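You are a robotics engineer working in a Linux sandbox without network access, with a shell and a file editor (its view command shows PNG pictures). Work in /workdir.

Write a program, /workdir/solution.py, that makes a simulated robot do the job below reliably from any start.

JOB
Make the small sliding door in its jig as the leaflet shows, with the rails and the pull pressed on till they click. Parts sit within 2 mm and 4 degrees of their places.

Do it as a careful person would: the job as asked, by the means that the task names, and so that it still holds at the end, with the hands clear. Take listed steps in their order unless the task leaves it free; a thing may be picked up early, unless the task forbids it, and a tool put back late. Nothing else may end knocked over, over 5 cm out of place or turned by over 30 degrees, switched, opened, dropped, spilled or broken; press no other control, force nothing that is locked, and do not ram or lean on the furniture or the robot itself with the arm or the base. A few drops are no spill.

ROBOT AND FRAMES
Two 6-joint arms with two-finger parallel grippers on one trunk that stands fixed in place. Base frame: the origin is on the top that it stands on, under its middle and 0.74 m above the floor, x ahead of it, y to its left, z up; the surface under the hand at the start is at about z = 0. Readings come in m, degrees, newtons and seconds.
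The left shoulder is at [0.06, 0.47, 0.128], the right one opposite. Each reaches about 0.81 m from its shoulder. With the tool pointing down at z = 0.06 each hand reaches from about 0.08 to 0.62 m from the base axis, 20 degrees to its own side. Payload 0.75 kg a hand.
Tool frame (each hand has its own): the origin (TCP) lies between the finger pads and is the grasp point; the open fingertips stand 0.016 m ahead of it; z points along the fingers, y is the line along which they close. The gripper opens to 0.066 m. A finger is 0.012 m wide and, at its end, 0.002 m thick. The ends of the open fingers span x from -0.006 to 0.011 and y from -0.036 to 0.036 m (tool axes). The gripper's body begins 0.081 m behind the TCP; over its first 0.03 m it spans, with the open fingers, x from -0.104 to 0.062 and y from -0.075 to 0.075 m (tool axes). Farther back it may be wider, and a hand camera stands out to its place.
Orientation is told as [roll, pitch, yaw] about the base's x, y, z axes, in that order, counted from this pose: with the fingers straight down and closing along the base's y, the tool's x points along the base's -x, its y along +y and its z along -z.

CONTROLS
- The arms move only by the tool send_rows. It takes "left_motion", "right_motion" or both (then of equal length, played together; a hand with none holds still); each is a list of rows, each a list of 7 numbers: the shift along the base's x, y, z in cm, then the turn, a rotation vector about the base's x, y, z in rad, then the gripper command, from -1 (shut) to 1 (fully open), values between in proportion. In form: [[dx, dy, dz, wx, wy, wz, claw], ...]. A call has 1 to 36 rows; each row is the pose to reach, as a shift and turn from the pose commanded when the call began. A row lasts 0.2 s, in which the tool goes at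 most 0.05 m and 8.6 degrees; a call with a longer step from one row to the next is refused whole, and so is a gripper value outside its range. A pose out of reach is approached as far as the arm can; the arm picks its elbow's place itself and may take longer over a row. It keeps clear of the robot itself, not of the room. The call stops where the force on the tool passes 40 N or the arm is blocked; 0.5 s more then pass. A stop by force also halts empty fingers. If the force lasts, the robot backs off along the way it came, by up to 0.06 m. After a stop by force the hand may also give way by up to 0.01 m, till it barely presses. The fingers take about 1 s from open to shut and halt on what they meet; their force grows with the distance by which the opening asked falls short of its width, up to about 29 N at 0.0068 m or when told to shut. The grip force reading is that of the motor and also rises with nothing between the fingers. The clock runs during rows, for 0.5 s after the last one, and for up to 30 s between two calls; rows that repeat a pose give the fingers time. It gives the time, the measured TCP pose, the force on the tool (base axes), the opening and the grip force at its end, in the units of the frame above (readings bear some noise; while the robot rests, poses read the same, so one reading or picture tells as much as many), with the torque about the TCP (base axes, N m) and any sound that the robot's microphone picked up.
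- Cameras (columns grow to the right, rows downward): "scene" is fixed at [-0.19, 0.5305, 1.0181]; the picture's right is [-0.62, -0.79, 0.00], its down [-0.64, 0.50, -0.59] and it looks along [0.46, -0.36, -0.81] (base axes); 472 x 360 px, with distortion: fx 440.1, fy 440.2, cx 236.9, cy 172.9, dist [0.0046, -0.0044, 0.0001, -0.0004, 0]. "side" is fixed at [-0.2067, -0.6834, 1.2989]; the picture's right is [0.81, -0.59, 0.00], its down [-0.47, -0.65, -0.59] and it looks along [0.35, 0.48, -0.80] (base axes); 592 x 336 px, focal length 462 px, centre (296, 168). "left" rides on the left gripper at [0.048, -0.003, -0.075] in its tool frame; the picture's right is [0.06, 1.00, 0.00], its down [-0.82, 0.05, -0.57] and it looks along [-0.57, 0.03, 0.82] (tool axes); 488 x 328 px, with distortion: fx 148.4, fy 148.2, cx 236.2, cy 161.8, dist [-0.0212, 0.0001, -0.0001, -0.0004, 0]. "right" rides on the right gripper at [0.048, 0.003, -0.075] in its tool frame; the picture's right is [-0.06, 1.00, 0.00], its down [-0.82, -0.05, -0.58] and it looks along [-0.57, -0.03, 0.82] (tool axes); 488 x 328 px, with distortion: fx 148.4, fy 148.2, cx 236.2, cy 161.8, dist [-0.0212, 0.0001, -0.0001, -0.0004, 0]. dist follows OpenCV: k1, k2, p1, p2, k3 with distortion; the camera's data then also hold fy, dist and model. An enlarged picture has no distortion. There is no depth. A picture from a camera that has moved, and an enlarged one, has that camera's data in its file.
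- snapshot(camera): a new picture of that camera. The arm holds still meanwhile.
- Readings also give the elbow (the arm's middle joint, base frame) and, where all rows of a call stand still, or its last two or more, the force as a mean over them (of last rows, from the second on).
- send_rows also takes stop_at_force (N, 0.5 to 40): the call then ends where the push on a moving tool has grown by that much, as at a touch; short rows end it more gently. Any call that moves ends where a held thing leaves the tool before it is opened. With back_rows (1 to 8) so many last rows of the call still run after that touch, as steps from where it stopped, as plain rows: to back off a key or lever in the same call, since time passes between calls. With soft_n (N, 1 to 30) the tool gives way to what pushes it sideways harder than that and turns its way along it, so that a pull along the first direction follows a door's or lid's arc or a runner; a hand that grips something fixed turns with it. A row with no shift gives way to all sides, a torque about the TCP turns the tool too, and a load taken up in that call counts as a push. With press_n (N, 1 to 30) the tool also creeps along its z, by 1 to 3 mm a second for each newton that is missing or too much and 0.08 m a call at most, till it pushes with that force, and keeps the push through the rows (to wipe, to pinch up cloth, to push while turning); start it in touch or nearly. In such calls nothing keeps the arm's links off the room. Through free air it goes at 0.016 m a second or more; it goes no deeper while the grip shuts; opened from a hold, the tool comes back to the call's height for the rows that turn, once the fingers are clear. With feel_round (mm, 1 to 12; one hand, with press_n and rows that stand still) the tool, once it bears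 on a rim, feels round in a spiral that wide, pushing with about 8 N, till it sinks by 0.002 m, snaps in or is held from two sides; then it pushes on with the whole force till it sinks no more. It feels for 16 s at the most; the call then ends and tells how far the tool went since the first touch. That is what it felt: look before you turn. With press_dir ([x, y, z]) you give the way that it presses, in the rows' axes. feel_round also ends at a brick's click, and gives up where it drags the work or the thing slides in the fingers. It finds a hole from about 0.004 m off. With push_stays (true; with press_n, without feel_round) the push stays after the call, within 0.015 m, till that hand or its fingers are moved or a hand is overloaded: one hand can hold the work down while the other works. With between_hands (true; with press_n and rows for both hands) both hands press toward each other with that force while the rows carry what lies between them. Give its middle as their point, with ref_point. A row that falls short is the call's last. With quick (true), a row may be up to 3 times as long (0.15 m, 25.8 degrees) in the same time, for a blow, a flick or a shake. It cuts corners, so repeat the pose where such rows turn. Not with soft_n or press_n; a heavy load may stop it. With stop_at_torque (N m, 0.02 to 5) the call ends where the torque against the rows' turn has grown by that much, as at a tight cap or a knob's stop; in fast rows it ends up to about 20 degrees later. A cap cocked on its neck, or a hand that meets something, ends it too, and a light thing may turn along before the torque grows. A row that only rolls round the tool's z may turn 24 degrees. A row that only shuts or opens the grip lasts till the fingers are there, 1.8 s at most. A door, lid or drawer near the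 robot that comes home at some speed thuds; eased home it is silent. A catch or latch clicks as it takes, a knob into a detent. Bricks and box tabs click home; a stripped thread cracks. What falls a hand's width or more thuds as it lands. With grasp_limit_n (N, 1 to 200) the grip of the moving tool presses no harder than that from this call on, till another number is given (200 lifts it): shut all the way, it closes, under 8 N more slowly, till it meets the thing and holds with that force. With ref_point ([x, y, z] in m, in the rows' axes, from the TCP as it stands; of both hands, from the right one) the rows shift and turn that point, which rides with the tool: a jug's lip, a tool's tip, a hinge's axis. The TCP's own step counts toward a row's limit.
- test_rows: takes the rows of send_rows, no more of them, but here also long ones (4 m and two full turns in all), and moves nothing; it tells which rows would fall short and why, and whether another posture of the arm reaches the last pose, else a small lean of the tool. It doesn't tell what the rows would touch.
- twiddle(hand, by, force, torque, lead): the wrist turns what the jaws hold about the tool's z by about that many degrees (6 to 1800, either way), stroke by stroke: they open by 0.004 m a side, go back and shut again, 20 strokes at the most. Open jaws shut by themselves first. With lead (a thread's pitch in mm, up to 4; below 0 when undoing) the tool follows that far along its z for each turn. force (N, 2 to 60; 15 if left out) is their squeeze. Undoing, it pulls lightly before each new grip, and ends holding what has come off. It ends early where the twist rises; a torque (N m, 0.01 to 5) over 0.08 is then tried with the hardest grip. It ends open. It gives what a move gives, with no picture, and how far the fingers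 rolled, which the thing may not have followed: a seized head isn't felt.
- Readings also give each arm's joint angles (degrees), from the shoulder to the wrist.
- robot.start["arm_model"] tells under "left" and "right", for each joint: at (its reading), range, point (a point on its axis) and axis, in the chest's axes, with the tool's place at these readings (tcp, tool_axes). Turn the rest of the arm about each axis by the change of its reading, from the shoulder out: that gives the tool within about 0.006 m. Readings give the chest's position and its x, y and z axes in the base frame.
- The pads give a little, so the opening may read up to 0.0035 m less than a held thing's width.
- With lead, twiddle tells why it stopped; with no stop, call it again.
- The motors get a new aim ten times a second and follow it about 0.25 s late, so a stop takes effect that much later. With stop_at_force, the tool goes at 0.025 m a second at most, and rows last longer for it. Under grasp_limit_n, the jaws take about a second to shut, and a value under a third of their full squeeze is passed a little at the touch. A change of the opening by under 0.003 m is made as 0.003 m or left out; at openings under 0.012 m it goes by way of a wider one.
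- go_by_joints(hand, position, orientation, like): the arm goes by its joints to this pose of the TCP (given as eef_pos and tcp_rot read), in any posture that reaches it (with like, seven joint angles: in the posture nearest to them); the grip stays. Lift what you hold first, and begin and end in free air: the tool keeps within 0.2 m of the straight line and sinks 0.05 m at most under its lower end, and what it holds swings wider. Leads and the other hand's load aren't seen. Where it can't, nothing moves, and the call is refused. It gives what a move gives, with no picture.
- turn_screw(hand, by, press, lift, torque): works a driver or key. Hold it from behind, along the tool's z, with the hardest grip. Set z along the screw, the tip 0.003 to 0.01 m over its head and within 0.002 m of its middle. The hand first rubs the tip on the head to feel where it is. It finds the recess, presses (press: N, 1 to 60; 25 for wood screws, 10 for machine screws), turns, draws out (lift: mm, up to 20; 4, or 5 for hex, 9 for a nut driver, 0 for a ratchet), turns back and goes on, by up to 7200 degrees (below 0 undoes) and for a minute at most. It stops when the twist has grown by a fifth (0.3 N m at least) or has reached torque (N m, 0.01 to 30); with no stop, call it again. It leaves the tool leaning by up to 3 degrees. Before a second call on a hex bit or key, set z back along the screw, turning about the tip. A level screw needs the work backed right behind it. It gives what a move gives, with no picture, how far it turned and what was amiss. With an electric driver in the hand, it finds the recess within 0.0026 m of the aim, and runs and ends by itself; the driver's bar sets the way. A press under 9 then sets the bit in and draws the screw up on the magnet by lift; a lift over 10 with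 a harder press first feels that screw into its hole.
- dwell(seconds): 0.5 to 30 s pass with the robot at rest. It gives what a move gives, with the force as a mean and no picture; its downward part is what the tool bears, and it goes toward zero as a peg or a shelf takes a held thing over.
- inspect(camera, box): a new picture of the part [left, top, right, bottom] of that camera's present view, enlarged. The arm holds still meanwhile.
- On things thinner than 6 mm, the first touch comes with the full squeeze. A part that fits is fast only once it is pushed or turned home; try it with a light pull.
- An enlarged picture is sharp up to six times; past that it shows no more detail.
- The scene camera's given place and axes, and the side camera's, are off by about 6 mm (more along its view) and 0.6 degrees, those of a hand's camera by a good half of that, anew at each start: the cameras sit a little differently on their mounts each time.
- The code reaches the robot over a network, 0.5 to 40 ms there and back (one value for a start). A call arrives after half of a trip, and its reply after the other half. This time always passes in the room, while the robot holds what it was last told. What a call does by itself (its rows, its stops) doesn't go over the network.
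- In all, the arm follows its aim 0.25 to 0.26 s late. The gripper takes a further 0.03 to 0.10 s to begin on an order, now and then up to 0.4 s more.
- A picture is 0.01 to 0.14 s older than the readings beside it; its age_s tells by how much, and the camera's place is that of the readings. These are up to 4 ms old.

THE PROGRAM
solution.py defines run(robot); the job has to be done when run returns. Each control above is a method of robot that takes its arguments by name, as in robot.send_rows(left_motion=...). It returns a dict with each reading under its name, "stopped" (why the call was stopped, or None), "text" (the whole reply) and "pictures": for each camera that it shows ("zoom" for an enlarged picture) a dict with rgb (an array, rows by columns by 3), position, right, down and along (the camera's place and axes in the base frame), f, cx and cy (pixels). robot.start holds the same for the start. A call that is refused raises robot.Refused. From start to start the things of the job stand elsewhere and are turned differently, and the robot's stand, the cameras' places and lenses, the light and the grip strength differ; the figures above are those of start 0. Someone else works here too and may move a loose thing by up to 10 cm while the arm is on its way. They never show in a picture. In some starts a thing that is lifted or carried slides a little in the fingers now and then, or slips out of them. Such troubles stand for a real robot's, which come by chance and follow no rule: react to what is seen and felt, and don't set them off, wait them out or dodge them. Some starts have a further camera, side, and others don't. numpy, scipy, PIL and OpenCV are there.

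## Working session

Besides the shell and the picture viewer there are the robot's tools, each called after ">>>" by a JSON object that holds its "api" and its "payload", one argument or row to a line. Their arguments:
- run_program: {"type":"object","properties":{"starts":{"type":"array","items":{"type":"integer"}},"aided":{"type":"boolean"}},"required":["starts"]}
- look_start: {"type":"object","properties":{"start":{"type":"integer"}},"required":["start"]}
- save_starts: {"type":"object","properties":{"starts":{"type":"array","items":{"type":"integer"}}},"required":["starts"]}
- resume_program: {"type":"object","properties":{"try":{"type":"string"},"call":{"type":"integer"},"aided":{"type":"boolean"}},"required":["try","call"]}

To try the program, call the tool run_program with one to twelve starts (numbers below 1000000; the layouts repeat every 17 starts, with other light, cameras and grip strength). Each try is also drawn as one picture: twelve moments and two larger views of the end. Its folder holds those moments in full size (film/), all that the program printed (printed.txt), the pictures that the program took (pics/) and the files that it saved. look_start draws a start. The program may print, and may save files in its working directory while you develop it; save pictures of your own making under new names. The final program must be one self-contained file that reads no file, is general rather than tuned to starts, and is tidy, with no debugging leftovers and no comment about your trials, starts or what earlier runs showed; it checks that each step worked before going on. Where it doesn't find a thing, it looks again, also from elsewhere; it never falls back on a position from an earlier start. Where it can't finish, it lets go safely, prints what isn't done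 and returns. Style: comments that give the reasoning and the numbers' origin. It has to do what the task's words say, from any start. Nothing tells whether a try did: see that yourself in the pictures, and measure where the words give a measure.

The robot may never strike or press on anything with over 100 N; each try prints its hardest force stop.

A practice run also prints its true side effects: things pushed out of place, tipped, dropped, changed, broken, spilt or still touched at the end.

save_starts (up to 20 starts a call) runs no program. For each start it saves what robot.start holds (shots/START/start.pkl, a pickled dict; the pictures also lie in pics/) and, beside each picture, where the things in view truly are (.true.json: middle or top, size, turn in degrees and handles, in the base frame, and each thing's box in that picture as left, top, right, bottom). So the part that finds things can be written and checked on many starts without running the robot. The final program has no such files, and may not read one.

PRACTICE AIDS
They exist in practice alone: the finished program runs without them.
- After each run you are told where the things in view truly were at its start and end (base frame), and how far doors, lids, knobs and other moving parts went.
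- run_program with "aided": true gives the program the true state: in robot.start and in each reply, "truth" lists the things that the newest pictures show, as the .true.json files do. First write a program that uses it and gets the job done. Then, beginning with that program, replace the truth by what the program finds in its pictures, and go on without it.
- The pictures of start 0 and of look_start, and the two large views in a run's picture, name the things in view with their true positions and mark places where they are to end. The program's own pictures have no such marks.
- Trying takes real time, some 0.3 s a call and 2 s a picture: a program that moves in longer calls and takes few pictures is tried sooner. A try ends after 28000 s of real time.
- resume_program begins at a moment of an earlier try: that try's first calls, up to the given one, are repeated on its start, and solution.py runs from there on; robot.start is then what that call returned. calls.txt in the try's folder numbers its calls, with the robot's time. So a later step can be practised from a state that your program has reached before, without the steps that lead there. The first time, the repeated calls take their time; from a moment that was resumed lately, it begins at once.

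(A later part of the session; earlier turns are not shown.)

```bash
cd /workdir; sed -n 1,480p solution.py
```

```text
"""Assembles the small sliding door in the leaflet's order: blue strip, red strip, long rails, short rails, pull.

The hands' cameras map the table from above, and each part is then measured from close by: its outline is fitted to the
pictures. The arms' readings are some degrees off, so all fits feed one Kalman filter over the arms' errors and the
poses of the jig and the part. A strip is done when it is seen flat in the recess, a rail or the pull when it has
clicked. After a setback the hands let go, the table is mapped anew and the step is taken again.
"""
import copy
import itertools
import re
from collections import Counter, namedtuple
from contextlib import suppress

import cv2
import numpy as np
from scipy.spatial.transform import Rotation

MM = 1e-3
DEG = np.pi / 180
GAMMA = 2.2  # of ordinary 8-bit pictures


# ---------------------------------------------------------------- poses (4 x 4 matrices)

def pose(place=(0, 0, 0), turn=(0, 0, 0)):
    """The pose with this place and this rotation vector."""
    T = np.eye(4)
    T[:3, :3] = cv2.Rodrigues(np.array(turn, float))[0]
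    T[:3, 3] = place
    return T


def flat(x, y, z=0.0, yaw=0.0):
    return pose((x, y, z), (0, 0, yaw))


def inv(T):
    out = np.eye(4)
    out[:3, :3] = T[:3, :3].T
    out[:3, 3] = -out[:3, :3] @ T[:3, 3]
    return out


def from_vec(d):
    return pose(d[:3], d[3:])


def to_vec(T):
    return np.r_[T[:3, 3], Rotation.from_matrix(T[:3, :3]).as_rotvec()]


def carry(T, points):
    return np.asarray(points, float) @ T[:3, :3].T + T[:3, 3]


def gap(goal, T):
    """The shift and the turn, along the outer frame's axes, that take T to the goal."""
    return np.r_[goal[:3, 3] - T[:3, 3], to_vec(goal @ inv(T))[3:]]


def shifted(T, shift, turn=(0, 0, 0)):
    """T shifted, and turned about its own origin, along the outer frame's axes."""
    out = pose(turn=turn) @ T
    out[:3, 3] = T[:3, 3] + shift
    return out


def raised(T, height):
    return shifted(T, (0, 0, height))


def yaw_of(T):
    return np.arctan2(T[1, 0], T[0, 0])


def wrap(angle, period=2 * np.pi):
    return (angle + period / 2) % period - period / 2


def adjoint(T):
    """Re-expresses a small motion given in frame T in the frame that T is given in."""
    R, (x, y, z) = T[:3, :3], T[:3, 3]
    out = np.kron(np.eye(2), R)
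    out[:3, 3:] = np.array([[0, -z, y], [z, 0, -x], [-y, x, 0]]) @ R
    return out


def spread(mm, degrees):
    """Covariance of a pose; each argument is one deviation or three."""
    return np.diag(np.r_[np.ones(3) * mm * MM, np.ones(3) * degrees * DEG] ** 2)


# ---------------------------------------------------------------- pictures and edges

class Picture:
    """A picture with its lens; `blind` marks the pixels that the fingers cover."""

    def __init__(self, data):
        self.rgb = np.asarray(data["rgb"], np.float32)
        self.size = np.array(self.rgb.shape[1::-1])
        self.f = np.array([data["f"], data.get("fy", data["f"])])
        self.centre = np.array([data["cx"], data["cy"]]) - 0.5  # counted from the first pixel's middle
        self.dist = np.array(data.get("dist", np.zeros(5)), float)
        self.given = np.eye(4)
        self.given[:3, :3] = Rotation.from_matrix(np.c_[data["right"], data["down"], data["along"]]).as_matrix()
        self.given[:3, 3] = data["position"]
        self.blind = np.zeros(self.rgb.shape[:2], np.uint8)
        self.since = np.eye(4)  # how the camera has moved since it took the picture

    def project(self, points):
        """Pixels of points given in the camera's frame."""
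        points = carry(self.since, points)
        xy = points[..., :2] / np.maximum(points[..., 2:], 1e-3)
        k1, k2, p1, p2, _ = self.dist
        x, y = np.clip(xy[..., 0], -3, 3), np.clip(xy[..., 1], -3, 3)
        r2 = np.minimum(x * x + y * y, 9.0)  # the lens formula folds back far outside the picture
        skew = np.stack([2 * p1 * x * y + p2 * (r2 + 2 * x * x), p1 * (r2 + 2 * y * y) + 2 * p2 * x * y], -1)
        return (xy * (1 + k1 * r2 + k2 * r2 * r2)[..., None] + skew) * self.f + self.centre

    def depth(self, points):
        return carry(self.since, points)[..., 2]

    def open_at(self, uv):
        col, row = np.moveaxis(np.clip(np.rint(uv), 0, self.size - 1).astype(int), -1, 0)
        return self.blind[row, col] == 0

    def shows(self, points):
        uv = self.project(points)
        return (self.depth(points) > 0.01) & np.all((uv >= 3) & (uv <= self.size - 4), -1) & self.open_at(uv)

    def without(self, bodies):
        """A copy that is blind to these convex bodies, each given by points in the camera's frame."""
        other = copy.copy(self)
        other.blind = self.blind.copy()
        for points in bodies:
            uv = self.project(points[self.depth(points) > 0.02])
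            if len(uv):
                cv2.fillConvexPoly(other.blind, cv2.convexHull(uv.round().astype(np.int32)), 1)
        return other

    def colours(self, uv):
        uv = np.asarray(uv, np.float32)
        rows = uv.reshape(len(uv), -1, 2)
        got = cv2.remap(self.rgb, rows, None, cv2.INTER_CUBIC, borderMode=cv2.BORDER_REPLICATE)
        return got.reshape(*uv.shape[:-1], 3)


class Edge:
    """A line on a body across which a mix of (red, green, blue, greatest, least) rises toward `side`.

    Of two mixes either may show it. `slack` is how far the real line may lie from this one.
    """

    floor = -np.inf

    def __init__(self, name, points, side, mix, contrast, slack=0.1 * MM):
        self.name, self.points, self.contrast, self.slack = name, np.asarray(points, float), contrast, slack
        self.side = np.broadcast_to(np.asarray(side, float), self.points.shape)
        self.mix = np.broadcast_to(mix, (2, 5))

    def moved(self, T, name, slack):
        return type(self)(name, carry(T, self.points), self.side @ T[:3, :3].T, self.mix, self.contrast, slack)


class HueEdge(Edge):
    """All that lacks the hue counts alike; else a dark joint near the edge would make a second step."""

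    floor = 0.0


def line(a, b):
    return np.linspace(a, b, max(8, int(np.linalg.norm(np.subtract(b, a)) / (0.5 * MM))))


def hidden(points, eye, boxes):
    """Which points one of the boxes (pose, half sizes) hides from the eye."""
    out = np.zeros(len(points), bool)
    for T, half in boxes:
        start = carry(inv(T), points)
        way = carry(inv(T), eye) - start + 1e-12
        a, b = (-half - start) / way, (half - start) / way
        enter, leave = np.minimum(a, b).max(1), np.maximum(a, b).min(1)
        out |= (enter < leave) & (enter < 1) & (leave > 0)
    return out


class Probes:
    """Short search lines across a body's edges, about every 7 pixels, for the body at pose T in the camera.

    Of pictures that share a viewpoint, the first that shows a stretch of an edge is used for it.
    """

    def __init__(self, pictures, T, model):
        self.pictures, rows = pictures, []
        eyes = [tuple(inv(picture.since @ T)[:3, 3]) for picture in pictures]
        for eye, sources in itertools.groupby(range(len(pictures)), eyes.__getitem__):
            eye, sources = np.array(eye), list(sources)
            edges, boxes = model(eye)
            for edge in edges:
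                seen = carry(T, edge.points)
                left = ~hidden(edge.points, eye, [box for name, box in boxes.items() if name != edge.name])
                for source in sources:
                    picture, stretch = pictures[source], len(rows)
                    uv, shown = picture.project(seen), left & picture.shows(seen)
                    run = np.r_[0, np.cumsum(np.linalg.norm(np.diff(uv, axis=0), axis=1))]
                    index = np.flatnonzero(shown & (run > 3) & (run < run[-1] - 3))  # corners are blurred
                    index = index[np.unique(run[index] // 7, return_index=True)[1]]
                    slacks = edge.slack * picture.f[0] / picture.depth(seen[index])
                    rows += [(source, stretch, edge, edge.points[i], edge.side[i], uv[i + 1] - uv[i - 1], slack)
                             for i, slack in zip(index, slacks)]
                    left &= ~shown
        self.count = len(rows)
        if not rows:
            return
        rows.sort(key=lambda row: row[0])
        self.source, self.stretch, edges, self.points, side, along, self.slack = map(np.array, zip(*rows))
        self.names, self.mix, self.contrast, self.floor = (np.array([getattr(edge, key) for edge in edges])
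                                                           for key in ("name", "mix", "contrast", "floor"))
        self.uv = self.each(Picture.project, carry(T, self.points))
        self.along = along / np.linalg.norm(along, axis=1, keepdims=True)
        self.normal = self.along @ np.array([[0.0, 1], [-1, 0]])
        self.normal *= np.where(self.offsets(T, 1e-4 * side) < 0, -1, 1)[:, None]
        self.slope = np.stack([self.offsets(T @ from_vec(1e-5 * d)) * 1e5 for d in np.eye(6)], 1)

    def each(self, method, values):
        return np.concatenate([method(self.pictures[n], values[self.source == n]) for n in np.unique(self.source)])

    def offsets(self, T, shift=0.0):
        return np.sum((self.each(Picture.project, carry(T, self.points + shift)) - self.uv) * self.normal, 1)

    def steps(self, reach, most):
        """Offsets (pixels; nan for none) of the strongest fitting colour steps within reach of each probe."""
        across = np.arange(-np.ceil(reach.max()) - 2, np.ceil(reach.max()) + 2.1, 0.5)
        uv = self.uv[:, None] + across[:, None] * self.normal[:, None]
        rgb = np.mean([self.each(Picture.colours, uv + s * self.along[:, None]) for s in (-2, -1, 0, 1, 2)], 0)
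        light = rgb.max(2, keepdims=True)
        rgb = np.dstack([rgb, light, rgb.min(2)])
        value = np.maximum(np.einsum("pak,pmk->pam", rgb, self.mix), self.floor[:, None, None])
        # A step is measured over 2 pixels and against the brightness; the 25 keeps the grain of dark spots out.
        strength = ((value[:, 4:] - value[:, :-4]) / (np.maximum(light[:, 4:], light[:, :-4]) + 25))[:, 1:-1]
        # The lens blurs light, not pixel values, so a step is placed on the values with the gamma taken out.
        linear = np.einsum("pak,pmk->pam", np.maximum(rgb, 0) ** GAMMA, self.mix * np.abs(self.mix) ** (GAMMA - 1))
        linear = np.maximum(linear, self.floor[:, None, None])
        rise = linear[:, 4:] - linear[:, :-4]
        left, mid, right = rise[:, :-2], rise[:, 1:-1], rise[:, 2:]
        place = across[3:-3, None] + 0.25 * (right - left) / np.maximum(2 * mid - left - right, 1e-6)
        fits = (mid >= left) & (mid > right) & (strength > self.contrast[:, None, None])
        fits &= (np.abs(place) <= reach[:, None, None]) & self.each(Picture.open_at, uv[:, 3:-3])[..., None]
        strength, place = (strength * fits).reshape(self.count, -1), place.reshape(self.count, -1)
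        best = np.argsort(-strength, 1)[:, :most]
        strength, place = np.take_along_axis(strength, best, 1), np.take_along_axis(place, best, 1)
        return np.where(strength > 0, place, np.nan), strength


def consensus(probes, mean, cov, noise):
    """The small motion that lays most probes on colour steps: a beam search, one Kalman update per probe."""
    deviation = np.sqrt(np.einsum("pi,ij,pj->p", probes.slope, cov, probes.slope))
    places, strengths = probes.steps(np.clip(3 * deviation + np.abs(probes.slope @ mean) + 2, 3, 60), 6)
    order = np.random.default_rng(0).permutation(probes.count)
    rank = np.array([np.sum(probes.stretch[order[:k]] == probes.stretch[i]) for k, i in enumerate(order)])
    means, covs, scores = mean[None], cov[None], np.zeros(1)
    to_pixels = np.linalg.qr(probes.slope, "r").T / np.sqrt(probes.count)
    for i in order[np.argsort(rank, kind="stable")][:90]:  # the edges take turns, so short ones count too
        found = ~np.isnan(places[i])
        if not found.any():
            continue
        gain = covs @ probes.slope[i]
        variance = gain @ probes.slope[i] + noise ** 2 + probes.slack[i] ** 2
        miss = places[i, found] - (means @ probes.slope[i])[:, None]
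        # Log odds of a step being the edge: about 30 to 1 for one right on it, and more for a strong one.
        odds = 3.5 + 0.7 * np.log(strengths[i, found] / probes.contrast[i]).clip(0, 1.5)
        odds = odds - 0.5 * (miss ** 2 / variance[:, None] + np.log(variance)[:, None])
        table = scores[:, None] + np.c_[np.zeros(len(scores)), odds]
        parent, choice = np.unravel_index(np.argsort(-table, axis=None)[:400], table.shape)
        share = ((choice > 0) / variance[parent])[:, None] * gain[parent]
        means = means[parent] + share * miss[parent, choice - 1][:, None]
        covs = covs[parent] - share[:, :, None] * gain[parent][:, None]
        # Of guesses that are alike in place and in certainty only the best stays, or they would crowd out the others.
        keys = np.c_[means @ to_pixels / noise, np.linalg.slogdet(covs)[1] / 4].round()
        kept = np.sort(np.unique(keys, axis=0, return_index=True)[1])[:120]
        means, covs, scores = means[kept], covs[kept], table[parent, choice][kept]
    return means[0]


class Fit:
    """A body's pose T in the camera's frame, from its edges and an expected pose with covariance cov.

    model(eye) gives the edges and the hiding boxes for an eye point, all in the body's frame. The pictures' own
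    evidence is kept as weighted equations `slope @ motion = miss` about T.
    """

    def __init__(self, pictures, model, expected, cov):
        self.T, self.hit, self.names = expected, np.zeros(1, bool), np.array([""])
        for noise in (1.5, 1.0, 0.7, None, None):
            probes = Probes(pictures, self.T, model)
            if probes.count < 8:
                return
            mean = to_vec(inv(self.T) @ expected)
            motion = consensus(probes, mean, cov, noise) if noise else self.polish(probes, mean, cov)
            self.T = self.T @ from_vec(motion)
        stray = to_vec(inv(expected) @ self.T)
        self.hit &= stray @ np.linalg.solve(cov, stray) < 25  # five deviations away lie the edges of something else

    def share(self, name=None):
        """The share of the probes, or of those on the edges of that name, that found their edge."""
        hit = self.hit if name is None else self.hit[self.names == name]
        return hit.sum() / max(len(hit), 1)

    def polish(self, probes, mean, cov):
        near = np.hypot(1, 2 * probes.slack)  # pixels within which a step counts as the edge
        places = probes.steps(1 + near, 1)[0][:, 0]
        seen, places = ~np.isnan(places), np.nan_to_num(places)
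        # Blur and shade shift a whole edge at once, so an edge counts as 4 readings at most,
        # each good to 0.25 pixel and the edge's slack.
        trust = np.minimum(1, 4 / np.maximum(np.bincount(probes.stretch, seen), 1))[probes.stretch]
        trust = trust / (0.25 ** 2 + probes.slack ** 2)
        prior, motion = np.linalg.inv(cov), np.zeros(6)
        for width in (1.0, 0.8, 0.6, 0.6):
            weight = seen * trust / (1 + ((places - probes.slope @ motion) / (width * near)) ** 4)
            motion = np.linalg.solve(prior + (probes.slope.T * weight) @ probes.slope,
                                     prior @ mean + probes.slope.T @ (weight * places))
        miss = places - probes.slope @ motion
        self.slope, self.miss = probes.slope * np.sqrt(weight)[:, None], miss * np.sqrt(weight)
        self.hit, self.names = seen & (np.abs(miss) < near), probes.names
        return motion


# ---------------------------------------------------------------- the things of the job
# All sizes are in metres, measured on the parts. The door's frame lies on the table under the core's middle,
# x along the door toward the pull's hole. A part's frame lies in the middle of its underside, x along it.

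JIG = np.array([0.166, 0.0878, 0.013])  # half length, half width, top
CORE = np.array([0.150, 0.0718, 0.018])
POCKET_GAP = 2 * MM  # the dark joint between the jig's top and the core, which can shift by this much
LOOSE = 0.4 * MM  # the play of a strip in the recess
SHADE = 0.8 * MM  # a hard shadow can be as black as a rail, and then moves its outline by about twice this
RECESS_Z = 0.014
HOLE_X, HOLE_R = 0.0951, 0.0124
PEG_HEIGHT = 7 * MM
LEAFLET = np.array([0.195, 0.42, 0.265])  # depth, width and height of its easel, which tips over at a touch

# Colour mixes for Edge. Gloss turns black lacquer grey or even white, so "not black" is lighter or more colourful.
RED, GREEN = (1, 0, 0, 0, 0), (0, 1, 0, 0, 0)
NOT_BLACK = ((0, 0, 0, 1, -0.5), (0, 0, 0, 0.9, -1))
NOT_BRASS = ((1, -1.3, 0.9, 0, 0), (-0.25, 0, 1, 0, 0))
WOOD, NOT_WOOD = (1, 0, -1, 0, 0), (-0.3, 0, 1, 0, 0)


def circle():
    angle = np.linspace(0, 2 * np.pi, 200)
    return np.c_[np.cos(angle), np.sin(angle), 0 * angle]


def far_half(eye):
    """The half of the unit circle that lies away from the eye."""
    return carry(flat(0, 0, 0, np.arctan2(eye[0], -eye[1])), circle()[:100])


def sides(size):
    """Name, outward normal and points of the four upper edges of a block (half length, half width, top)."""
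    for axis, name in enumerate(("end", "side")):
        for sign in (-1, 1):
            out, along = sign * np.eye(3)[axis], np.eye(3)[1 - axis] * size
            middle = (out + (0, 0, 1)) * size
            yield name, out, line(middle - along, middle + along)


# Each kind of part gives its edges, its likeness to the colours of a table map (1 or more is alike), and these numbers:
#   size     half length, half width and height
#   period   the turn after which it fits again
#   rest_z   the height at which it waits
#   opening  of the fingers as they come down round it: a centimetre of room a side, or all that they have
#   grips    where the fingers may take it, from its middle toward the camera; the best comes first
#   tip_z    the height of the fingertips over its underside in the grip
#   travel   how far over its place it may first touch the door
#   nearly   how near its place it must lie to be pressed or slid home without a new grip
#   tilt     the degrees by which it may slope, about x and y, where it has fallen on something

class Rail:
    """A black lacquered bar with two peg holes underneath, each `peg` from its middle."""

    period = np.pi
    rest_z = 0.0
    opening = 0.042
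    tip_z = 2.5 * MM  # low enough to hold firmly, yet clear of the door when the rail is home
    nearly = 3 * MM  # a peg's radius
    tilt = (2, 6)

    def __init__(self, name, length, peg, travel, grips):
        self.name, self.size = name, np.array([length / 2, 0.010, 0.012])
        self.peg, self.travel, self.grips = peg, travel, grips

    def edges(self, eye, on_edge=False):
        """The outline only: black faces can't be told from each other."""
        size = self.size[[0, 2, 1]] * (1, 0.5, 2) if on_edge else self.size
        return [Edge(name, points - (0, 0, size[2] * ((eye - points[0]) @ out > 0)), out, NOT_BLACK, 0.1)
                for name, out, points in sides(size)]

    def fit_on_edge(self, pictures, T):
        """The fit of a rail that stands on a narrow side near T, if it is clearly better than that of a lying one."""
        def best(on_edge):
            doubts = spread([10, 10, 1.5], [1, 1, 5]), spread([10, 10, 6], [2, 4, 5])  # level, or propped on something
            return max((Fit(pictures, lambda eye: (self.edges(eye, on_edge), {}), T, cov) for cov in doubts),
                       key=Fit.share)

        lying, standing = best(False), best(True)
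        return standing if standing.share() > max(0.65, lying.share() + 0.12) else None

    def lies_upturned(self, pictures, T):
        """Whether the rail, seen at T, shows a peg hole (6 mm wide): a spot that is a quarter darker than all round."""
        ratios = [1.0]
        for picture, x, miss in itertools.product(pictures, (-self.peg, self.peg), (-1.5 * MM, 0, 1.5 * MM)):
            rings = carry(T, np.multiply.outer((2.5 * MM, 7 * MM), circle()) + (x + miss, 0, self.size[2]))
            if picture.shows(rings).all():
                hole, face = picture.colours(picture.project(rings)).mean(-1) + 10
                ratios.append(np.percentile(hole, 30) / np.percentile(face, 15))
        return min(ratios) < 0.75

    @staticmethod
    def likeness(r, g, b):
        """Dark or, under gloss, colder than the table; but not blue."""
        dark, cold = (0.8 - np.maximum(r, g)) / 0.3, (b / (r + 0.01) - 1.1) / 0.15
        return np.minimum(np.maximum(dark, cold), (0.7 - np.abs(b - r)) / 0.3)


class Strip:
    """A printed panel that fills half of the recess; the notch in one long side is its half of the pull's hole."""

    size = np.array([0.1345, 0.028, 0.004])
    period = 2 * np.pi
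    rest_z = 0.016  # it waits on a block
    opening = 0.066
    grips = (0, -0.015, 0.015, -0.03, 0.03)
    tip_z = -3 * MM  # the pads span its whole thickness even if the hand is a little high
    travel = 0.004
    nearly = 8 * MM
    tilt = (6, 4)

    def __init__(self, name, hue, least_hue, mix, notch_side):
        self.name, self.hue, self.mix, self.notch_side = name, hue, mix, notch_side
        self.least_hue = least_hue  # against the brightness: midway between the print and the wood or table under it

    def edges(self, eye):
        found = []
        for name, out, points in sides(self.size):
            pieces = [points]
            if out[1] == self.notch_side:
                pieces = [points[points[:, 0] < HOLE_X - 0.016], points[points[:, 0] > HOLE_X + 0.016]]
                arc = circle()[:100] * -self.notch_side
                found.append(HueEdge("notch", arc * HOLE_R + (HOLE_X, *points[0, 1:]), arc, self.mix, 0.1))
            found += [HueEdge(name, piece, -out, self.mix, 0.1) for piece in pieces]
        return found

    def notch_end(self, pictures, T):
        """1 if the strip, seen at T, shows its notch where it belongs, -1 if at the spot opposite, 0 if in doubt.

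        Each of the two spots that is in view has a vote.
        """
        notch = circle() * 0.005 * (1.4, 0.8, 0) + (HOLE_X, self.notch_side * 0.0225, self.size[2])
        votes = 0
        for end in (1, -1):
            spot = carry(T, notch * (end, end, 1))
            picture = max(pictures, key=lambda picture: picture.shows(spot).sum())
            if picture.shows(spot).mean() > 0.5:
                colours = picture.colours(picture.project(spot))
                hue = np.percentile(colours @ self.hue / (colours.max(1) + 25), 75)
                votes += end if hue < self.least_hue else -end
        return np.sign(votes)

    def likeness(self, r, g, b):
        return (self.hue[0] * r + self.hue[1] * g + self.hue[2] * b - 0.15) / 0.3


class Pull:
    """A brass cup with a flange."""

    name = "pull"
    size = np.array([0.020, 0.020, 0.0145])
    period = 0  # round
    rest_z = 0.0
```

```bash
cd /workdir; sed -n 481,960p solution.py
```

```text
    opening = 0.060
    grips = (0,)
    tip_z = 4.5 * MM
    travel = boss = 0.011  # the length of the plug under the flange
    nearly = 6 * MM
    tilt = (12, 12)
    cup_r, cup_z, floor_z = 0.0114, 0.0128, 0.0044  # radius and height of the cup's mouth, height of its floor

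    @staticmethod
    def flange(eye, height):
        """The outline of the flange, whose rim begins at this height and is 1.8 mm thick."""
        out = circle()
        rim = out * Pull.size + (0, 0, height)
        rim[np.sum((eye - rim) * out, 1) < 0, 2] += 1.8 * MM
        return [Edge("side", rim[i:i + 50], out[i:i + 50], NOT_BRASS, 0.08, 0.3 * MM) for i in range(0, 200, 50)]

    def edges(self, eye):
        far = far_half(eye)  # here the cup shows its dark wall
        return self.flange(eye, self.boss) + [Edge("cup", far * self.cup_r + (0, 0, self.cup_z), far, RED, 0.1)]

    def lies_upturned(self, pictures, T):
        """Whether the pull, seen near T, shows far more of a plug than of a cup, whose floor can pass for a plug."""
        cup, plug = (Fit(pictures, lambda eye: (kind.edges(eye), {}), T, spread(11, 12)).share(name)
                     for kind, name in ((PULL, "cup"), (UPTURNED_PULL, "plug")))
        return cup < plug / 2

    @staticmethod
    def likeness(r, g, b):
        return np.minimum((g - b) / (g + 0.15) / 0.35, (g / (r + 0.02) - 0.55) / 0.15)


class UpturnedPull(Pull):
    """The pull as it mostly lands when it falls: on its flange. It is then taken by its plug."""

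    size = np.array([0.0118, 0.0118, 0.0145])
    opening = 0.036  # so that the fingertips can't get down beside the flange
    tip_z = 5.5 * MM

    def edges(self, eye):
        near, foot = -far_half(eye), self.size[2] - self.boss  # here the plug shows its dark side
        return self.flange(eye, foot - 1.8 * MM) + [Edge("plug", near * self.size + (0, 0, foot), near, RED, 0.06)]


BLUE_STRIP = Strip("blue strip", (-1, 0, 1), 0.12, (-0.75, 0, 1, 0, 0), -1)
RED_STRIP = Strip("red strip", (1, -1, 0), 0.44, (1, -1.25, 0, 0, 0), 1)
# A long rail is best held close to one hole, so that a small turn of the hand hardly moves that hole off its peg.
LONG_RAIL = Rail("long rail", 0.300, 0.110, PEG_HEIGHT, (0.095, 0.107, 0.06, 0.02))
SHORT_RAIL = Rail("short rail", 0.103, 0.032, 0.012, (0, -0.015, 0.015, -0.03, 0.03, -0.042, 0.042))
PULL, UPTURNED_PULL = Pull(), UpturnedPull()


def bulk(size, T, margin):
    """The box round a block at pose T."""
    return T @ flat(0, 0, size[2] / 2), size * (1, 1, 0.5) + margin


def hull(T, half):
    """Points all along the four long edges of a box."""
    return carry(T, half * list(itertools.product(np.linspace(-1, 1, 30), (-1, 1), (-1, 1))))


def corners(kind):
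    return kind.size * [(-1, -1, 0), (-1, 1, 0), (1, -1, 0), (1, 1, 0)]


def jig_edges(eye):
    """A flank that faces the eye is shaded wood, between the light top and the table."""
    found = []
    for _, out, top in sides(JIG):
        if (eye - top[0]) @ out > 0:
            found += [Edge("jig", top, -out, RED, 0.08, LOOSE), Edge("jig", top * (1, 1, 0), out, NOT_WOOD, 0.1, SHADE)]
        else:
            found.append(Edge("jig", top, -out, WOOD, 0.08, LOOSE))
    for _, out, top in sides(np.r_[CORE[:2] + POCKET_GAP, JIG[2]]):
        if (eye - top[0]) @ out > -0.008:  # from farther inboard, the door hides the joint
            found.append(Edge("jig", top, out, RED, 0.15, LOOSE))
    return found


def stands_out(edge, eye):
    """Whether an edge of a fitted rail is an outer top edge that hides the joint; the others lie against dark."""
    middle = edge.points.mean(0)
    overhang = (middle - eye) @ edge.side[0] * (middle[2] - JIG[2]) / (eye[2] - middle[2])
    return middle[2] > CORE[2] + MM and any(np.abs(middle[:2]) > CORE[:2] - MM) and overhang > 1.3 * POCKET_GAP


def core_edges():
    """The core is paler than the jig and than its own flanks and hole."""
    hole = Edge("hole", circle() * HOLE_R + (HOLE_X, 0, RECESS_Z), circle(), GREEN, 0.06)
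    return [hole] + [Edge("core", top, -out, GREEN, 0.06) for _, out, top in sides(CORE)]


# ---------------------------------------------------------------- finding things on the table

class TableMap:
    """The table from above, pieced together from pictures; colours are relative to the table's own."""

    CELL = 3 * MM
    LOW, HIGH = np.array([-0.06, -0.63]), np.array([0.66, 0.63])  # the table top

    def __init__(self, views):
        x, y = (np.arange(low, high, self.CELL) for low, high in zip(self.LOW, self.HIGH))
        self.points = np.stack(np.meshgrid(x, y, [RECESS_Z]), -1)[:, :, 0].astype(np.float32)
        self.views, self.taken = views, []
        self.colours = self.colours_at(self.points)

    def colours_at(self, points):
        total, weights = 0.0, 1e-9
        for picture, camera in self.views:
            seen, table = carry(inv(camera), points), carry(inv(camera), self.points[::4, ::4])
            # Logarithms, so that gloss in one view doesn't outweigh the others.
            colours, usual = (np.log(np.maximum(picture.colours(picture.project(p)), 10)) for p in (seen, table))
            weight = picture.shows(seen) / np.sum(seen ** 2, -1) ** 2  # near views are sharper and less slanted
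            total = total + weight[..., None] * (colours - np.median(usual[picture.shows(table)], 0))
            weights = weights + weight
        return np.exp(np.moveaxis(total, -1, 0) / weights)

    def likeness(self, kind, T):
        """From 0 to 1: how much of the top of a part at pose T looks like such a part."""
        top = carry(T, (circle() * 0.75 + (0, 0, 1)) * kind.size)
        return np.clip(kind.likeness(*self.colours_at(top)), 0, 1).mean()

    def parts(self, kind, fitted, obstacles):
        """Poses, best first, of rectangles that look like this kind of part all along and unlike it all round."""
        def score(bands, a, b):
            around = 1.5 * np.maximum(*bands(3, 2 * b + 6, a + 4, 1)) + np.maximum(*bands(1.6 * a, 3, b + 3.5, 0))
            return np.minimum(*bands(0.9 * a, 1.6 * b, a / 2, 1)) - 0.7 * around

        image = np.clip(kind.likeness(*self.colours), 0, 1)
        for other, T in fitted + self.taken:
            if other is kind or (isinstance(other, Rail) and isinstance(kind, Rail)):
                image[np.all(np.abs(carry(inv(T), self.points))[..., :2] < other.size[:2] + 0.008, -1)] = 0
        # Neither the robot nor a drawing on the leaflet is a part.
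        return self.search(image, kind.size, score, 0.25, free=obstacles.distance(self.points) > 0.01)

    def jigs(self):
        """Glare can make the core as light as the table, but the jig's frame stays more orange than either."""
        def score(bands, a, b):
            frame = [*bands(5, 2 * b, a - 2, 1), *bands(2 * a, 5, b - 2, 0)]
            return np.mean(frame, 0) + np.min(frame, 0)

        red, _, blue = self.colours
        orange = np.clip(1 - blue / (red + 0.01), -0.2, 0.3) * (red > 0.7)
        return self.search(np.clip((orange - cv2.blur(orange, (21, 21))) / 0.06, -0.3, 1), JIG, score, 0.2)

    def leaflet(self):
        """The pose of the leaflet's lower edge, x pointing behind it: there the table gives way to light, cold paper.

        It stands beyond the work and faces the robot.
        """
        def score(bands, a, b):
            # The edge of a drawing would have more paper within 9 cm before it.
            return np.subtract(*bands(2 * a, 7, 4, 0)) - bands(2 * a, 23, 19, 0)[1]

        red, _, blue = self.colours
        paper = np.clip(np.minimum((blue / (red + 0.01) - 1.06) / 0.12, (red - 0.75) / 0.15), 0, 1)
        paper *= np.clip((self.HIGH[0] - self.points[..., 0]) / 0.1, 0, 1)  # the table's border is no such edge
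        found = self.search(paper, np.array([LEAFLET[1] / 2, 0.02]), score, 0.35, (50 * DEG, 130 * DEG))[:1]
        return [T @ flat(0, 0, 0, -np.pi / 2) for _, T in found]

    def search(self, image, size, score, least, yaws=(0, np.pi), free=True):
        """The peaks of a score over place and yaw; bands() gives it the means of a pair of opposite patches."""
        def bands(length, width, offset, axis):
            mean = cv2.blur(turned, (int(length) | 1, int(width) | 1))
            return np.roll(mean, round(offset), axis), np.roll(mean, -round(offset), axis)

        a, b = size[:2] / self.CELL
        shape, span = image.shape[::-1], int(np.hypot(*image.shape))
        best, best_yaw = np.zeros(image.shape), np.zeros(image.shape)
        for yaw in np.linspace(*yaws, int(min(60, 2 * a)), endpoint=False):
            turn = cv2.getRotationMatrix2D((shape[0] / 2, shape[1] / 2), yaw / DEG, 1)
            turn[:, 2] += (span - np.array(shape)) / 2
            turned = cv2.warpAffine(image.astype(np.float32), turn, (span, span))
            scores = cv2.warpAffine(score(bands, a, b), turn, shape, flags=cv2.WARP_INVERSE_MAP)
            best_yaw[scores > best] = yaw
            best = np.maximum(best, scores * free)
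        found = []
        while best.max() > least and len(found) < 5:
            row, col = np.unravel_index(best.argmax(), best.shape)
            yaw = best_yaw[row, col]
            found.append((best[row, col], flat(*(self.LOW + self.CELL * np.array([col, row])), 0, yaw)))
            covered = cv2.boxPoints(((float(col), float(row)), (3 * a, 3 * b), float(yaw / DEG)))
            cv2.fillPoly(best, [covered.astype(np.int32)], 0)
        return found


# ---------------------------------------------------------------- what is believed about the arms and the things

class Belief:
    """A Kalman filter over named blocks of six numbers."""

    def __init__(self):
        self.mean, self.cov = {}, np.zeros((0, 0))

    def span(self, name):
        first = 6 * list(self.mean).index(name)
        return slice(first, first + 6)

    def renew(self, name, cov, keep=0.0):
        """Forgets a block, all but the share `keep`, and gives it the spread cov instead."""
        if name not in self.mean:
            self.mean[name], self.cov = np.zeros(6), np.pad(self.cov, (0, 6))
        self.scale(name, np.full(6, keep))
        self.loosen(name, (1 - keep ** 2) * cov)

    def scale(self, name, factors):
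        self.mean[name] = self.mean[name] * factors
        self.cov[self.span(name)] *= factors[:, None]
        self.cov[:, self.span(name)] *= factors

    def loosen(self, name, cov):
        self.cov[self.span(name), self.span(name)] += cov

    def slopes(self, function, names):
        """How the pose function(mean) moves, in its own frame, with each number."""
        back, out = inv(function(self.mean)), np.zeros((6, len(self.cov)))
        for name in names:
            moved = np.array([back @ function({**self.mean, name: self.mean[name] + 1e-6 * d}) for d in np.eye(6)])
            out[:, self.span(name)] = moved[:, (0, 1, 2, 2, 0, 1), (3, 3, 3, 1, 2, 0)].T * 1e6
        return out

    def predict(self, function, names):
        slopes = self.slopes(function, names)
        return function(self.mean), slopes @ self.cov @ slopes.T + spread(0.01, 0.01)

    def update(self, function, names, fit):
        """Takes in a fit of the pose function(mean); repeated, because the first corrections are degrees large."""
        before = now = np.concatenate(list(self.mean.values()))
        basis, slope = np.linalg.qr(fit.slope)
        for _ in range(3):
            rows = slope @ self.slopes(function, names)
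            miss = basis.T @ fit.miss - slope @ to_vec(inv(fit.T) @ function(self.mean)) + rows @ (now - before)
            gain = self.cov @ rows.T @ np.linalg.inv(rows @ self.cov @ rows.T + np.eye(6))
            now = before + gain @ miss
            self.mean = dict(zip(self.mean, now.reshape(-1, 6)))
        rest = np.eye(len(now)) - gain @ rows
        self.cov = rest @ self.cov @ rest.T + gain @ gain.T


class Chain:
    """One arm's kinematics from robot.start["arm_model"]; its third entry is no joint."""

    JOINTS = [0, 1, 3, 4, 5, 6]

    def __init__(self, model, chest):
        self.axes, self.points, at = (np.array(model[key])[self.JOINTS] for key in ("axis", "point", "at"))
        self.at, self.chest = at * DEG, pose(chest)
        self.tool = pose(model["tcp"], Rotation.from_matrix(np.transpose(model["tool_axes"])).as_rotvec())
        self.shoulder = self.points[1] + chest
        self.sign = np.sign(self.shoulder[1])  # the right arm is the left one's mirror image

    def links(self, angles):
        links = [self.chest]
        for axis, point, angle in zip(self.axes, self.points, angles - self.at):
            turn = pose(turn=axis * angle)
            turn[:3, 3] = point - turn[:3, :3] @ point
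            links.append(links[-1] @ turn)
        return np.array(links[1:])

    def forward(self, angles):
        return self.links(angles)[-1] @ self.tool

    def swing(self, angles, turns):
        """The motion, in the base frame, that these turns of the joints give the hand."""
        return self.forward(angles + turns) @ inv(self.forward(angles))

    def jacobian(self, angles):
        links = self.links(angles)
        axes = np.einsum("jab,jb->ja", links[:, :3, :3], self.axes)
        points = np.einsum("jab,jb->ja", links[:, :3, :3], self.points) + links[:, :3, 3]
        return np.c_[np.cross(axes, (links[-1] @ self.tool)[:3, 3] - points), axes].T

    def bearing(self, T):
        return np.arctan2(*(carry(T, WRIST) - self.shoulder)[1::-1])

    def roll(self, T):
        """About the last joint's angle for a tool that points down."""
        return wrap(heading_of(T) - self.bearing(T))

    def stretch(self, T):
        return np.linalg.norm(carry(T, WRIST) - self.shoulder)

    def inverse(self, goal):
        angles = np.array([-self.sign * self.bearing(goal), 0, 90 * DEG, 0, 90 * DEG, self.sign * self.roll(goal)])
        for _ in range(12):
            J = self.jacobian(angles)
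            step = np.linalg.solve(J.T @ J + 1e-4 * np.eye(6), J.T @ gap(goal, self.forward(angles)))
            angles = angles + step / max(1, 2 * np.abs(step).max())
        return angles


# The hand in its tool frame. A hand's heading is the way that its camera looks, the tool's -x.
DOWN = np.diag([-1.0, 1, -1, 1])  # the tool pointing down with heading 0
WRIST = np.array([0, 0, -0.2])
TIP = np.array([2.7, 0, 16]) * MM  # between the fingertips
# Corners of a finger, y counted from its pad: tip front, tip back, tip outside, up the outside, up the back.
FINGER = np.array([[7.67, 0, 16.2], [-2.17, -0.1, 16], [7.68, 1.93, 16.18], [17.03, 22.03, -30.23],
                   [-26.73, 6.76, -51.71]]) * MM
FULL_OPENING = 0.066
# Balls (x, y, z, radius) that cover the fingers, the gripper's body and the camera.
HAND_BALLS = np.array([[0, -30, -40, 30], [0, 30, -40, 30], [0, -55, -95, 30], [0, 55, -95, 30], [-80, 0, -100, 30],
                       [35, 0, -90, 30]]) * MM


def heading_of(T):
    return np.arctan2(-T[0, 1], T[1, 1])


def hand_pose(tip, heading, lean=0.0):
    """The tool with its fingertips at a point; a lean above 0 swings the hand over toward its heading."""
    return flat(*tip, heading) @ pose(turn=(0, lean, 0)) @ DOWN @ pose(-TIP)


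def fingertips(tool, opening):
    return carry(tool, TIP + np.outer((-0.5, 0.5), (0, opening, 0)))


def finger_edges(opening):
    front, back, outside, up_outside, up_back = FINGER
    lines = [(front, back, (0, -1, 0)), (outside, 0.2 * outside + 0.8 * up_outside, (0, 1, 1)),
             (back, 0.2 * back + 0.8 * up_back, (0, -1, 0))]
    return [Edge("finger", (line(a, b) + (0, opening / 2, 0)) * mirror, np.multiply(side, mirror), NOT_BLACK[0], 0.2)
            for mirror in ((1, 1, 1), (1, -1, 1)) for a, b, side in lines]


def blank_fingers(picture, mount, opening):
    outline = np.r_[FINGER[[3, 2, 0, 1, 4]], [[-0.03, 0.007, -0.085], [0.02, 0.06, -0.075], [0.017, 0.15, -0.03]]]
    for mirror in ((1, 1, 1), (1, -1, 1)):
        uv = picture.project(carry(inv(mount), (outline + (0, opening / 2, 0)) * mirror)).round().astype(np.int32)
        cv2.fillPoly(picture.blind, [uv], 1)
        cv2.polylines(picture.blind, [uv], True, 1, int(3 + 0.025 * picture.f[0]))


class Posture:
    """An arm's readings at one moment, and where its tool and camera then truly were."""

    def __init__(self, side, chain, reply):
        self.side, self.chain = side, chain
        turn = Rotation.from_euler("xyz", reply[side + "_tcp_rot"], degrees=True).as_rotvec()
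        self.read = pose(reply[side + "_eef_pos"], turn) @ DOWN
        self.angles = np.array(reply[side + "_joint angles"])[Chain.JOINTS] * DEG
        self.opening, self.force = reply[side + "_width"], np.array(reply[side + "_wrist_force"])
        self.rounding = inv(chain.forward(self.angles)) @ self.read
        jacobian = chain.jacobian(self.angles)
        self.levers = jacobian[2]  # a joint sags in proportion to the weight's lever on it
        self.push = np.r_[self.force, reply[side + "_moment"]] @ jacobian[:, 1] / self.levers[1]

    def tool(self, mean):
        angles = self.angles + mean[self.side, "joints"] + mean[self.side, "sag"] * self.levers
        true = self.chain.forward(angles) @ self.rounding
        return from_vec(mean[self.side, "stand"]) @ true @ from_vec(mean[self.side, "play"])

    def camera(self, mean):
        return self.tool(mean) @ self.chain.mount @ from_vec(mean[self.side, "mount"])


# ---------------------------------------------------------------- moving an arm

FULL_STRETCH = 0.597  # from shoulder to wrist; the straight arm gives 0.606
TRAVEL_Z = 0.06  # for the lowest point: 3 cm over the finished door, less the centimetre that the arm hangs low
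TOUCH = 8  # N of downward push; the joints' friction alone reads as up to 5
IN_GRIP = 22  # N; pushed harder, a held rail would slide in the fingers
FIRM = 33  # N; a fit takes up to 25, and the arm stops by itself at 40
PLAY = spread(0.7, 0.2)  # the part of the tool's error that changes from posture to posture


class Trouble(Exception):
    """A step didn't go as planned."""


class NotThere(Trouble):
    """A close look doesn't show the part."""


class Obstacles:
    """What stands taller than the parts: the robot's mast and bases, the leaflet, and the walls round the table."""

    def __init__(self):
        self.bases, self.leaflets = [], []

    def distance(self, points):
        x, y, z = np.moveaxis(points, -1, 0)
        gaps = [np.hypot(x, y) - np.where(z < 0.08, 0.05, 0.03), 0.68 - x, 0.66 - np.abs(y)]
        gaps += [np.hypot(x - base[0], y - base[1]) - 0.085 for base in self.bases]
        for T in self.leaflets:
            x, y, z = np.moveaxis(carry(inv(T), points), -1, 0)
            before_face = z * np.sin(25 * DEG) - x * np.cos(25 * DEG)  # it leans back by more than that
            gaps.append(np.max([before_face, np.abs(y) - LEAFLET[1] / 2, z - LEAFLET[2]], 0))
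        return np.min(gaps, 0)

    def room(self, tools, balls):
        """For each tool pose, the least gap to the balls (x, y, z, radius) that ride with the tool."""
        return np.min(self.distance(np.array([carry(T, balls[:, :3]) for T in tools])) - balls[:, 3], -1)


class Arm:
    """One arm. Goals are true poses; `aim` is the commanded pose, in the terms of the readings."""

    def __init__(self, robot, side, belief, obstacles):
        self.robot, self.side, self.belief, self.obstacles = robot, side, belief, obstacles
        self.chain = Chain(robot.start["arm_model"][side], robot.start["chest position"])
        obstacles.bases.append(self.chain.shoulder)
        self.load = None
        self.now = Posture(side, self.chain, robot.start)
        self.chain.mount = inv(self.now.read) @ Picture(robot.start["pictures"][side]).given
        self.aim, self.claw, self.parked = self.now.read, 1.0, False
        self.clicked, self.clicks = False, 0  # whether the present part has clicked, and how many parts have in all
        # The tool lies 2 to 6 degrees from where it is read. That is put down to offsets and sag of the joints.
        about_shoulder = adjoint(pose(self.chain.shoulder))
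        doubts = {"joints": np.diag((np.array([0.8, 1, 1, 2.5, 2, 3]) * DEG) ** 2), "sag": np.eye(6) * (1.5 * DEG) ** 2,
                  "stand": about_shoulder @ spread(2.5, 0.3) @ about_shoulder.T, "play": PLAY,
                  "mount": spread([2.5, 2.5, 5], 0.35)}
        self.names = [(side, name) for name in doubts]
        for name, cov in zip(self.names, doubts.values()):
            belief.renew(name, cov)

    @property
    def tool(self):
        return self.now.tool(self.belief.mean)

    @property
    def camera(self):
        return self.now.camera(self.belief.mean)

    def rows(self, path):
        steps = [gap(T, self.aim) * (100, 100, 100, 1, 1, 1) for T in path]  # cm and rad
        for before, step in zip(steps, steps[1:]):
            if np.linalg.norm(step[3:] - before[3:]) > np.pi:  # past half a turn, the vector has to keep growing
                step[3:] *= 1 - 2 * np.pi / np.linalg.norm(step[3:])
        return {self.side + "_motion": [[*map(float, step), self.claw] for step in steps]}

    def call(self, control, **arguments):
        try:
            reply = getattr(self.robot, control)(**arguments)
        except self.robot.Refused as refusal:
            raise Trouble(f"the robot refused {control}: {refusal}")
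        heard = str(reply.get("heard"))
        if "snap" in heard or "click" in heard:  # the part now belongs to the door and mustn't be carried off
            self.clicked, self.clicks, self.load = True, self.clicks + 1, None
        if "pop" in heard:  # a part has come off again
            self.clicked, self.clicks = False, self.clicks - 1
        return reply

    def send(self, path, **options):
        """Plays a list of aims; tells whether the call ran to its end."""
        reply = self.call("send_rows", **self.rows(path), **options)
        before, self.now = self.now, Posture(self.side, self.chain, reply)
        # After a stop or a row out of reach, the robot counts on from where the tool is.
        self.aim = self.now.read if reply["stopped"] or "out of reach" in reply["text"] else path[-1]
        self.parked = False
        travel = np.linalg.norm(self.now.angles - before.angles)
        self.belief.renew((self.side, "play"), PLAY, keep=np.exp(-travel / (60 * DEG)))
        if self.load and (self.now.opening < self.load.kind.size[1] or "left the tool" in reply["text"]):
            name, self.load = self.load.kind.name, None
            raise Trouble(f"the {name} slipped out of the fingers")
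        return not reply["stopped"]

    def grip(self, opening):
        self.claw = float(2 * opening / FULL_OPENING - 1)
        self.send([self.aim] * 3)

    def holds(self, width):
        return -5 * MM < self.now.opening - width < 2 * MM  # the pads give by up to 3.5 mm

    def reachable(self, goal):
        """The goal, drawn in toward the shoulder as far as need be."""
        arm = carry(goal, WRIST) - self.chain.shoulder
        share = np.sqrt(FULL_STRETCH ** 2 - arm[2] ** 2) / np.linalg.norm(arm[:2])
        return shifted(goal, arm * (1, 1, 0) * min(0, share - 1))

    def aim_for(self, goal):
        """The reading at which the tool would truly be at the goal."""
        mean = self.belief.mean
        goal = inv(from_vec(mean[self.side, "stand"])) @ self.reachable(goal)
        angles = self.chain.inverse(goal)
        errors = mean[self.side, "joints"] + mean[self.side, "sag"] * self.chain.jacobian(angles)[2]
        return self.chain.swing(angles, -errors) @ goal

    def way(self, start, end, step, turn_step):
        """Aims along a straight line, turning the way round that the last joint allows."""
```

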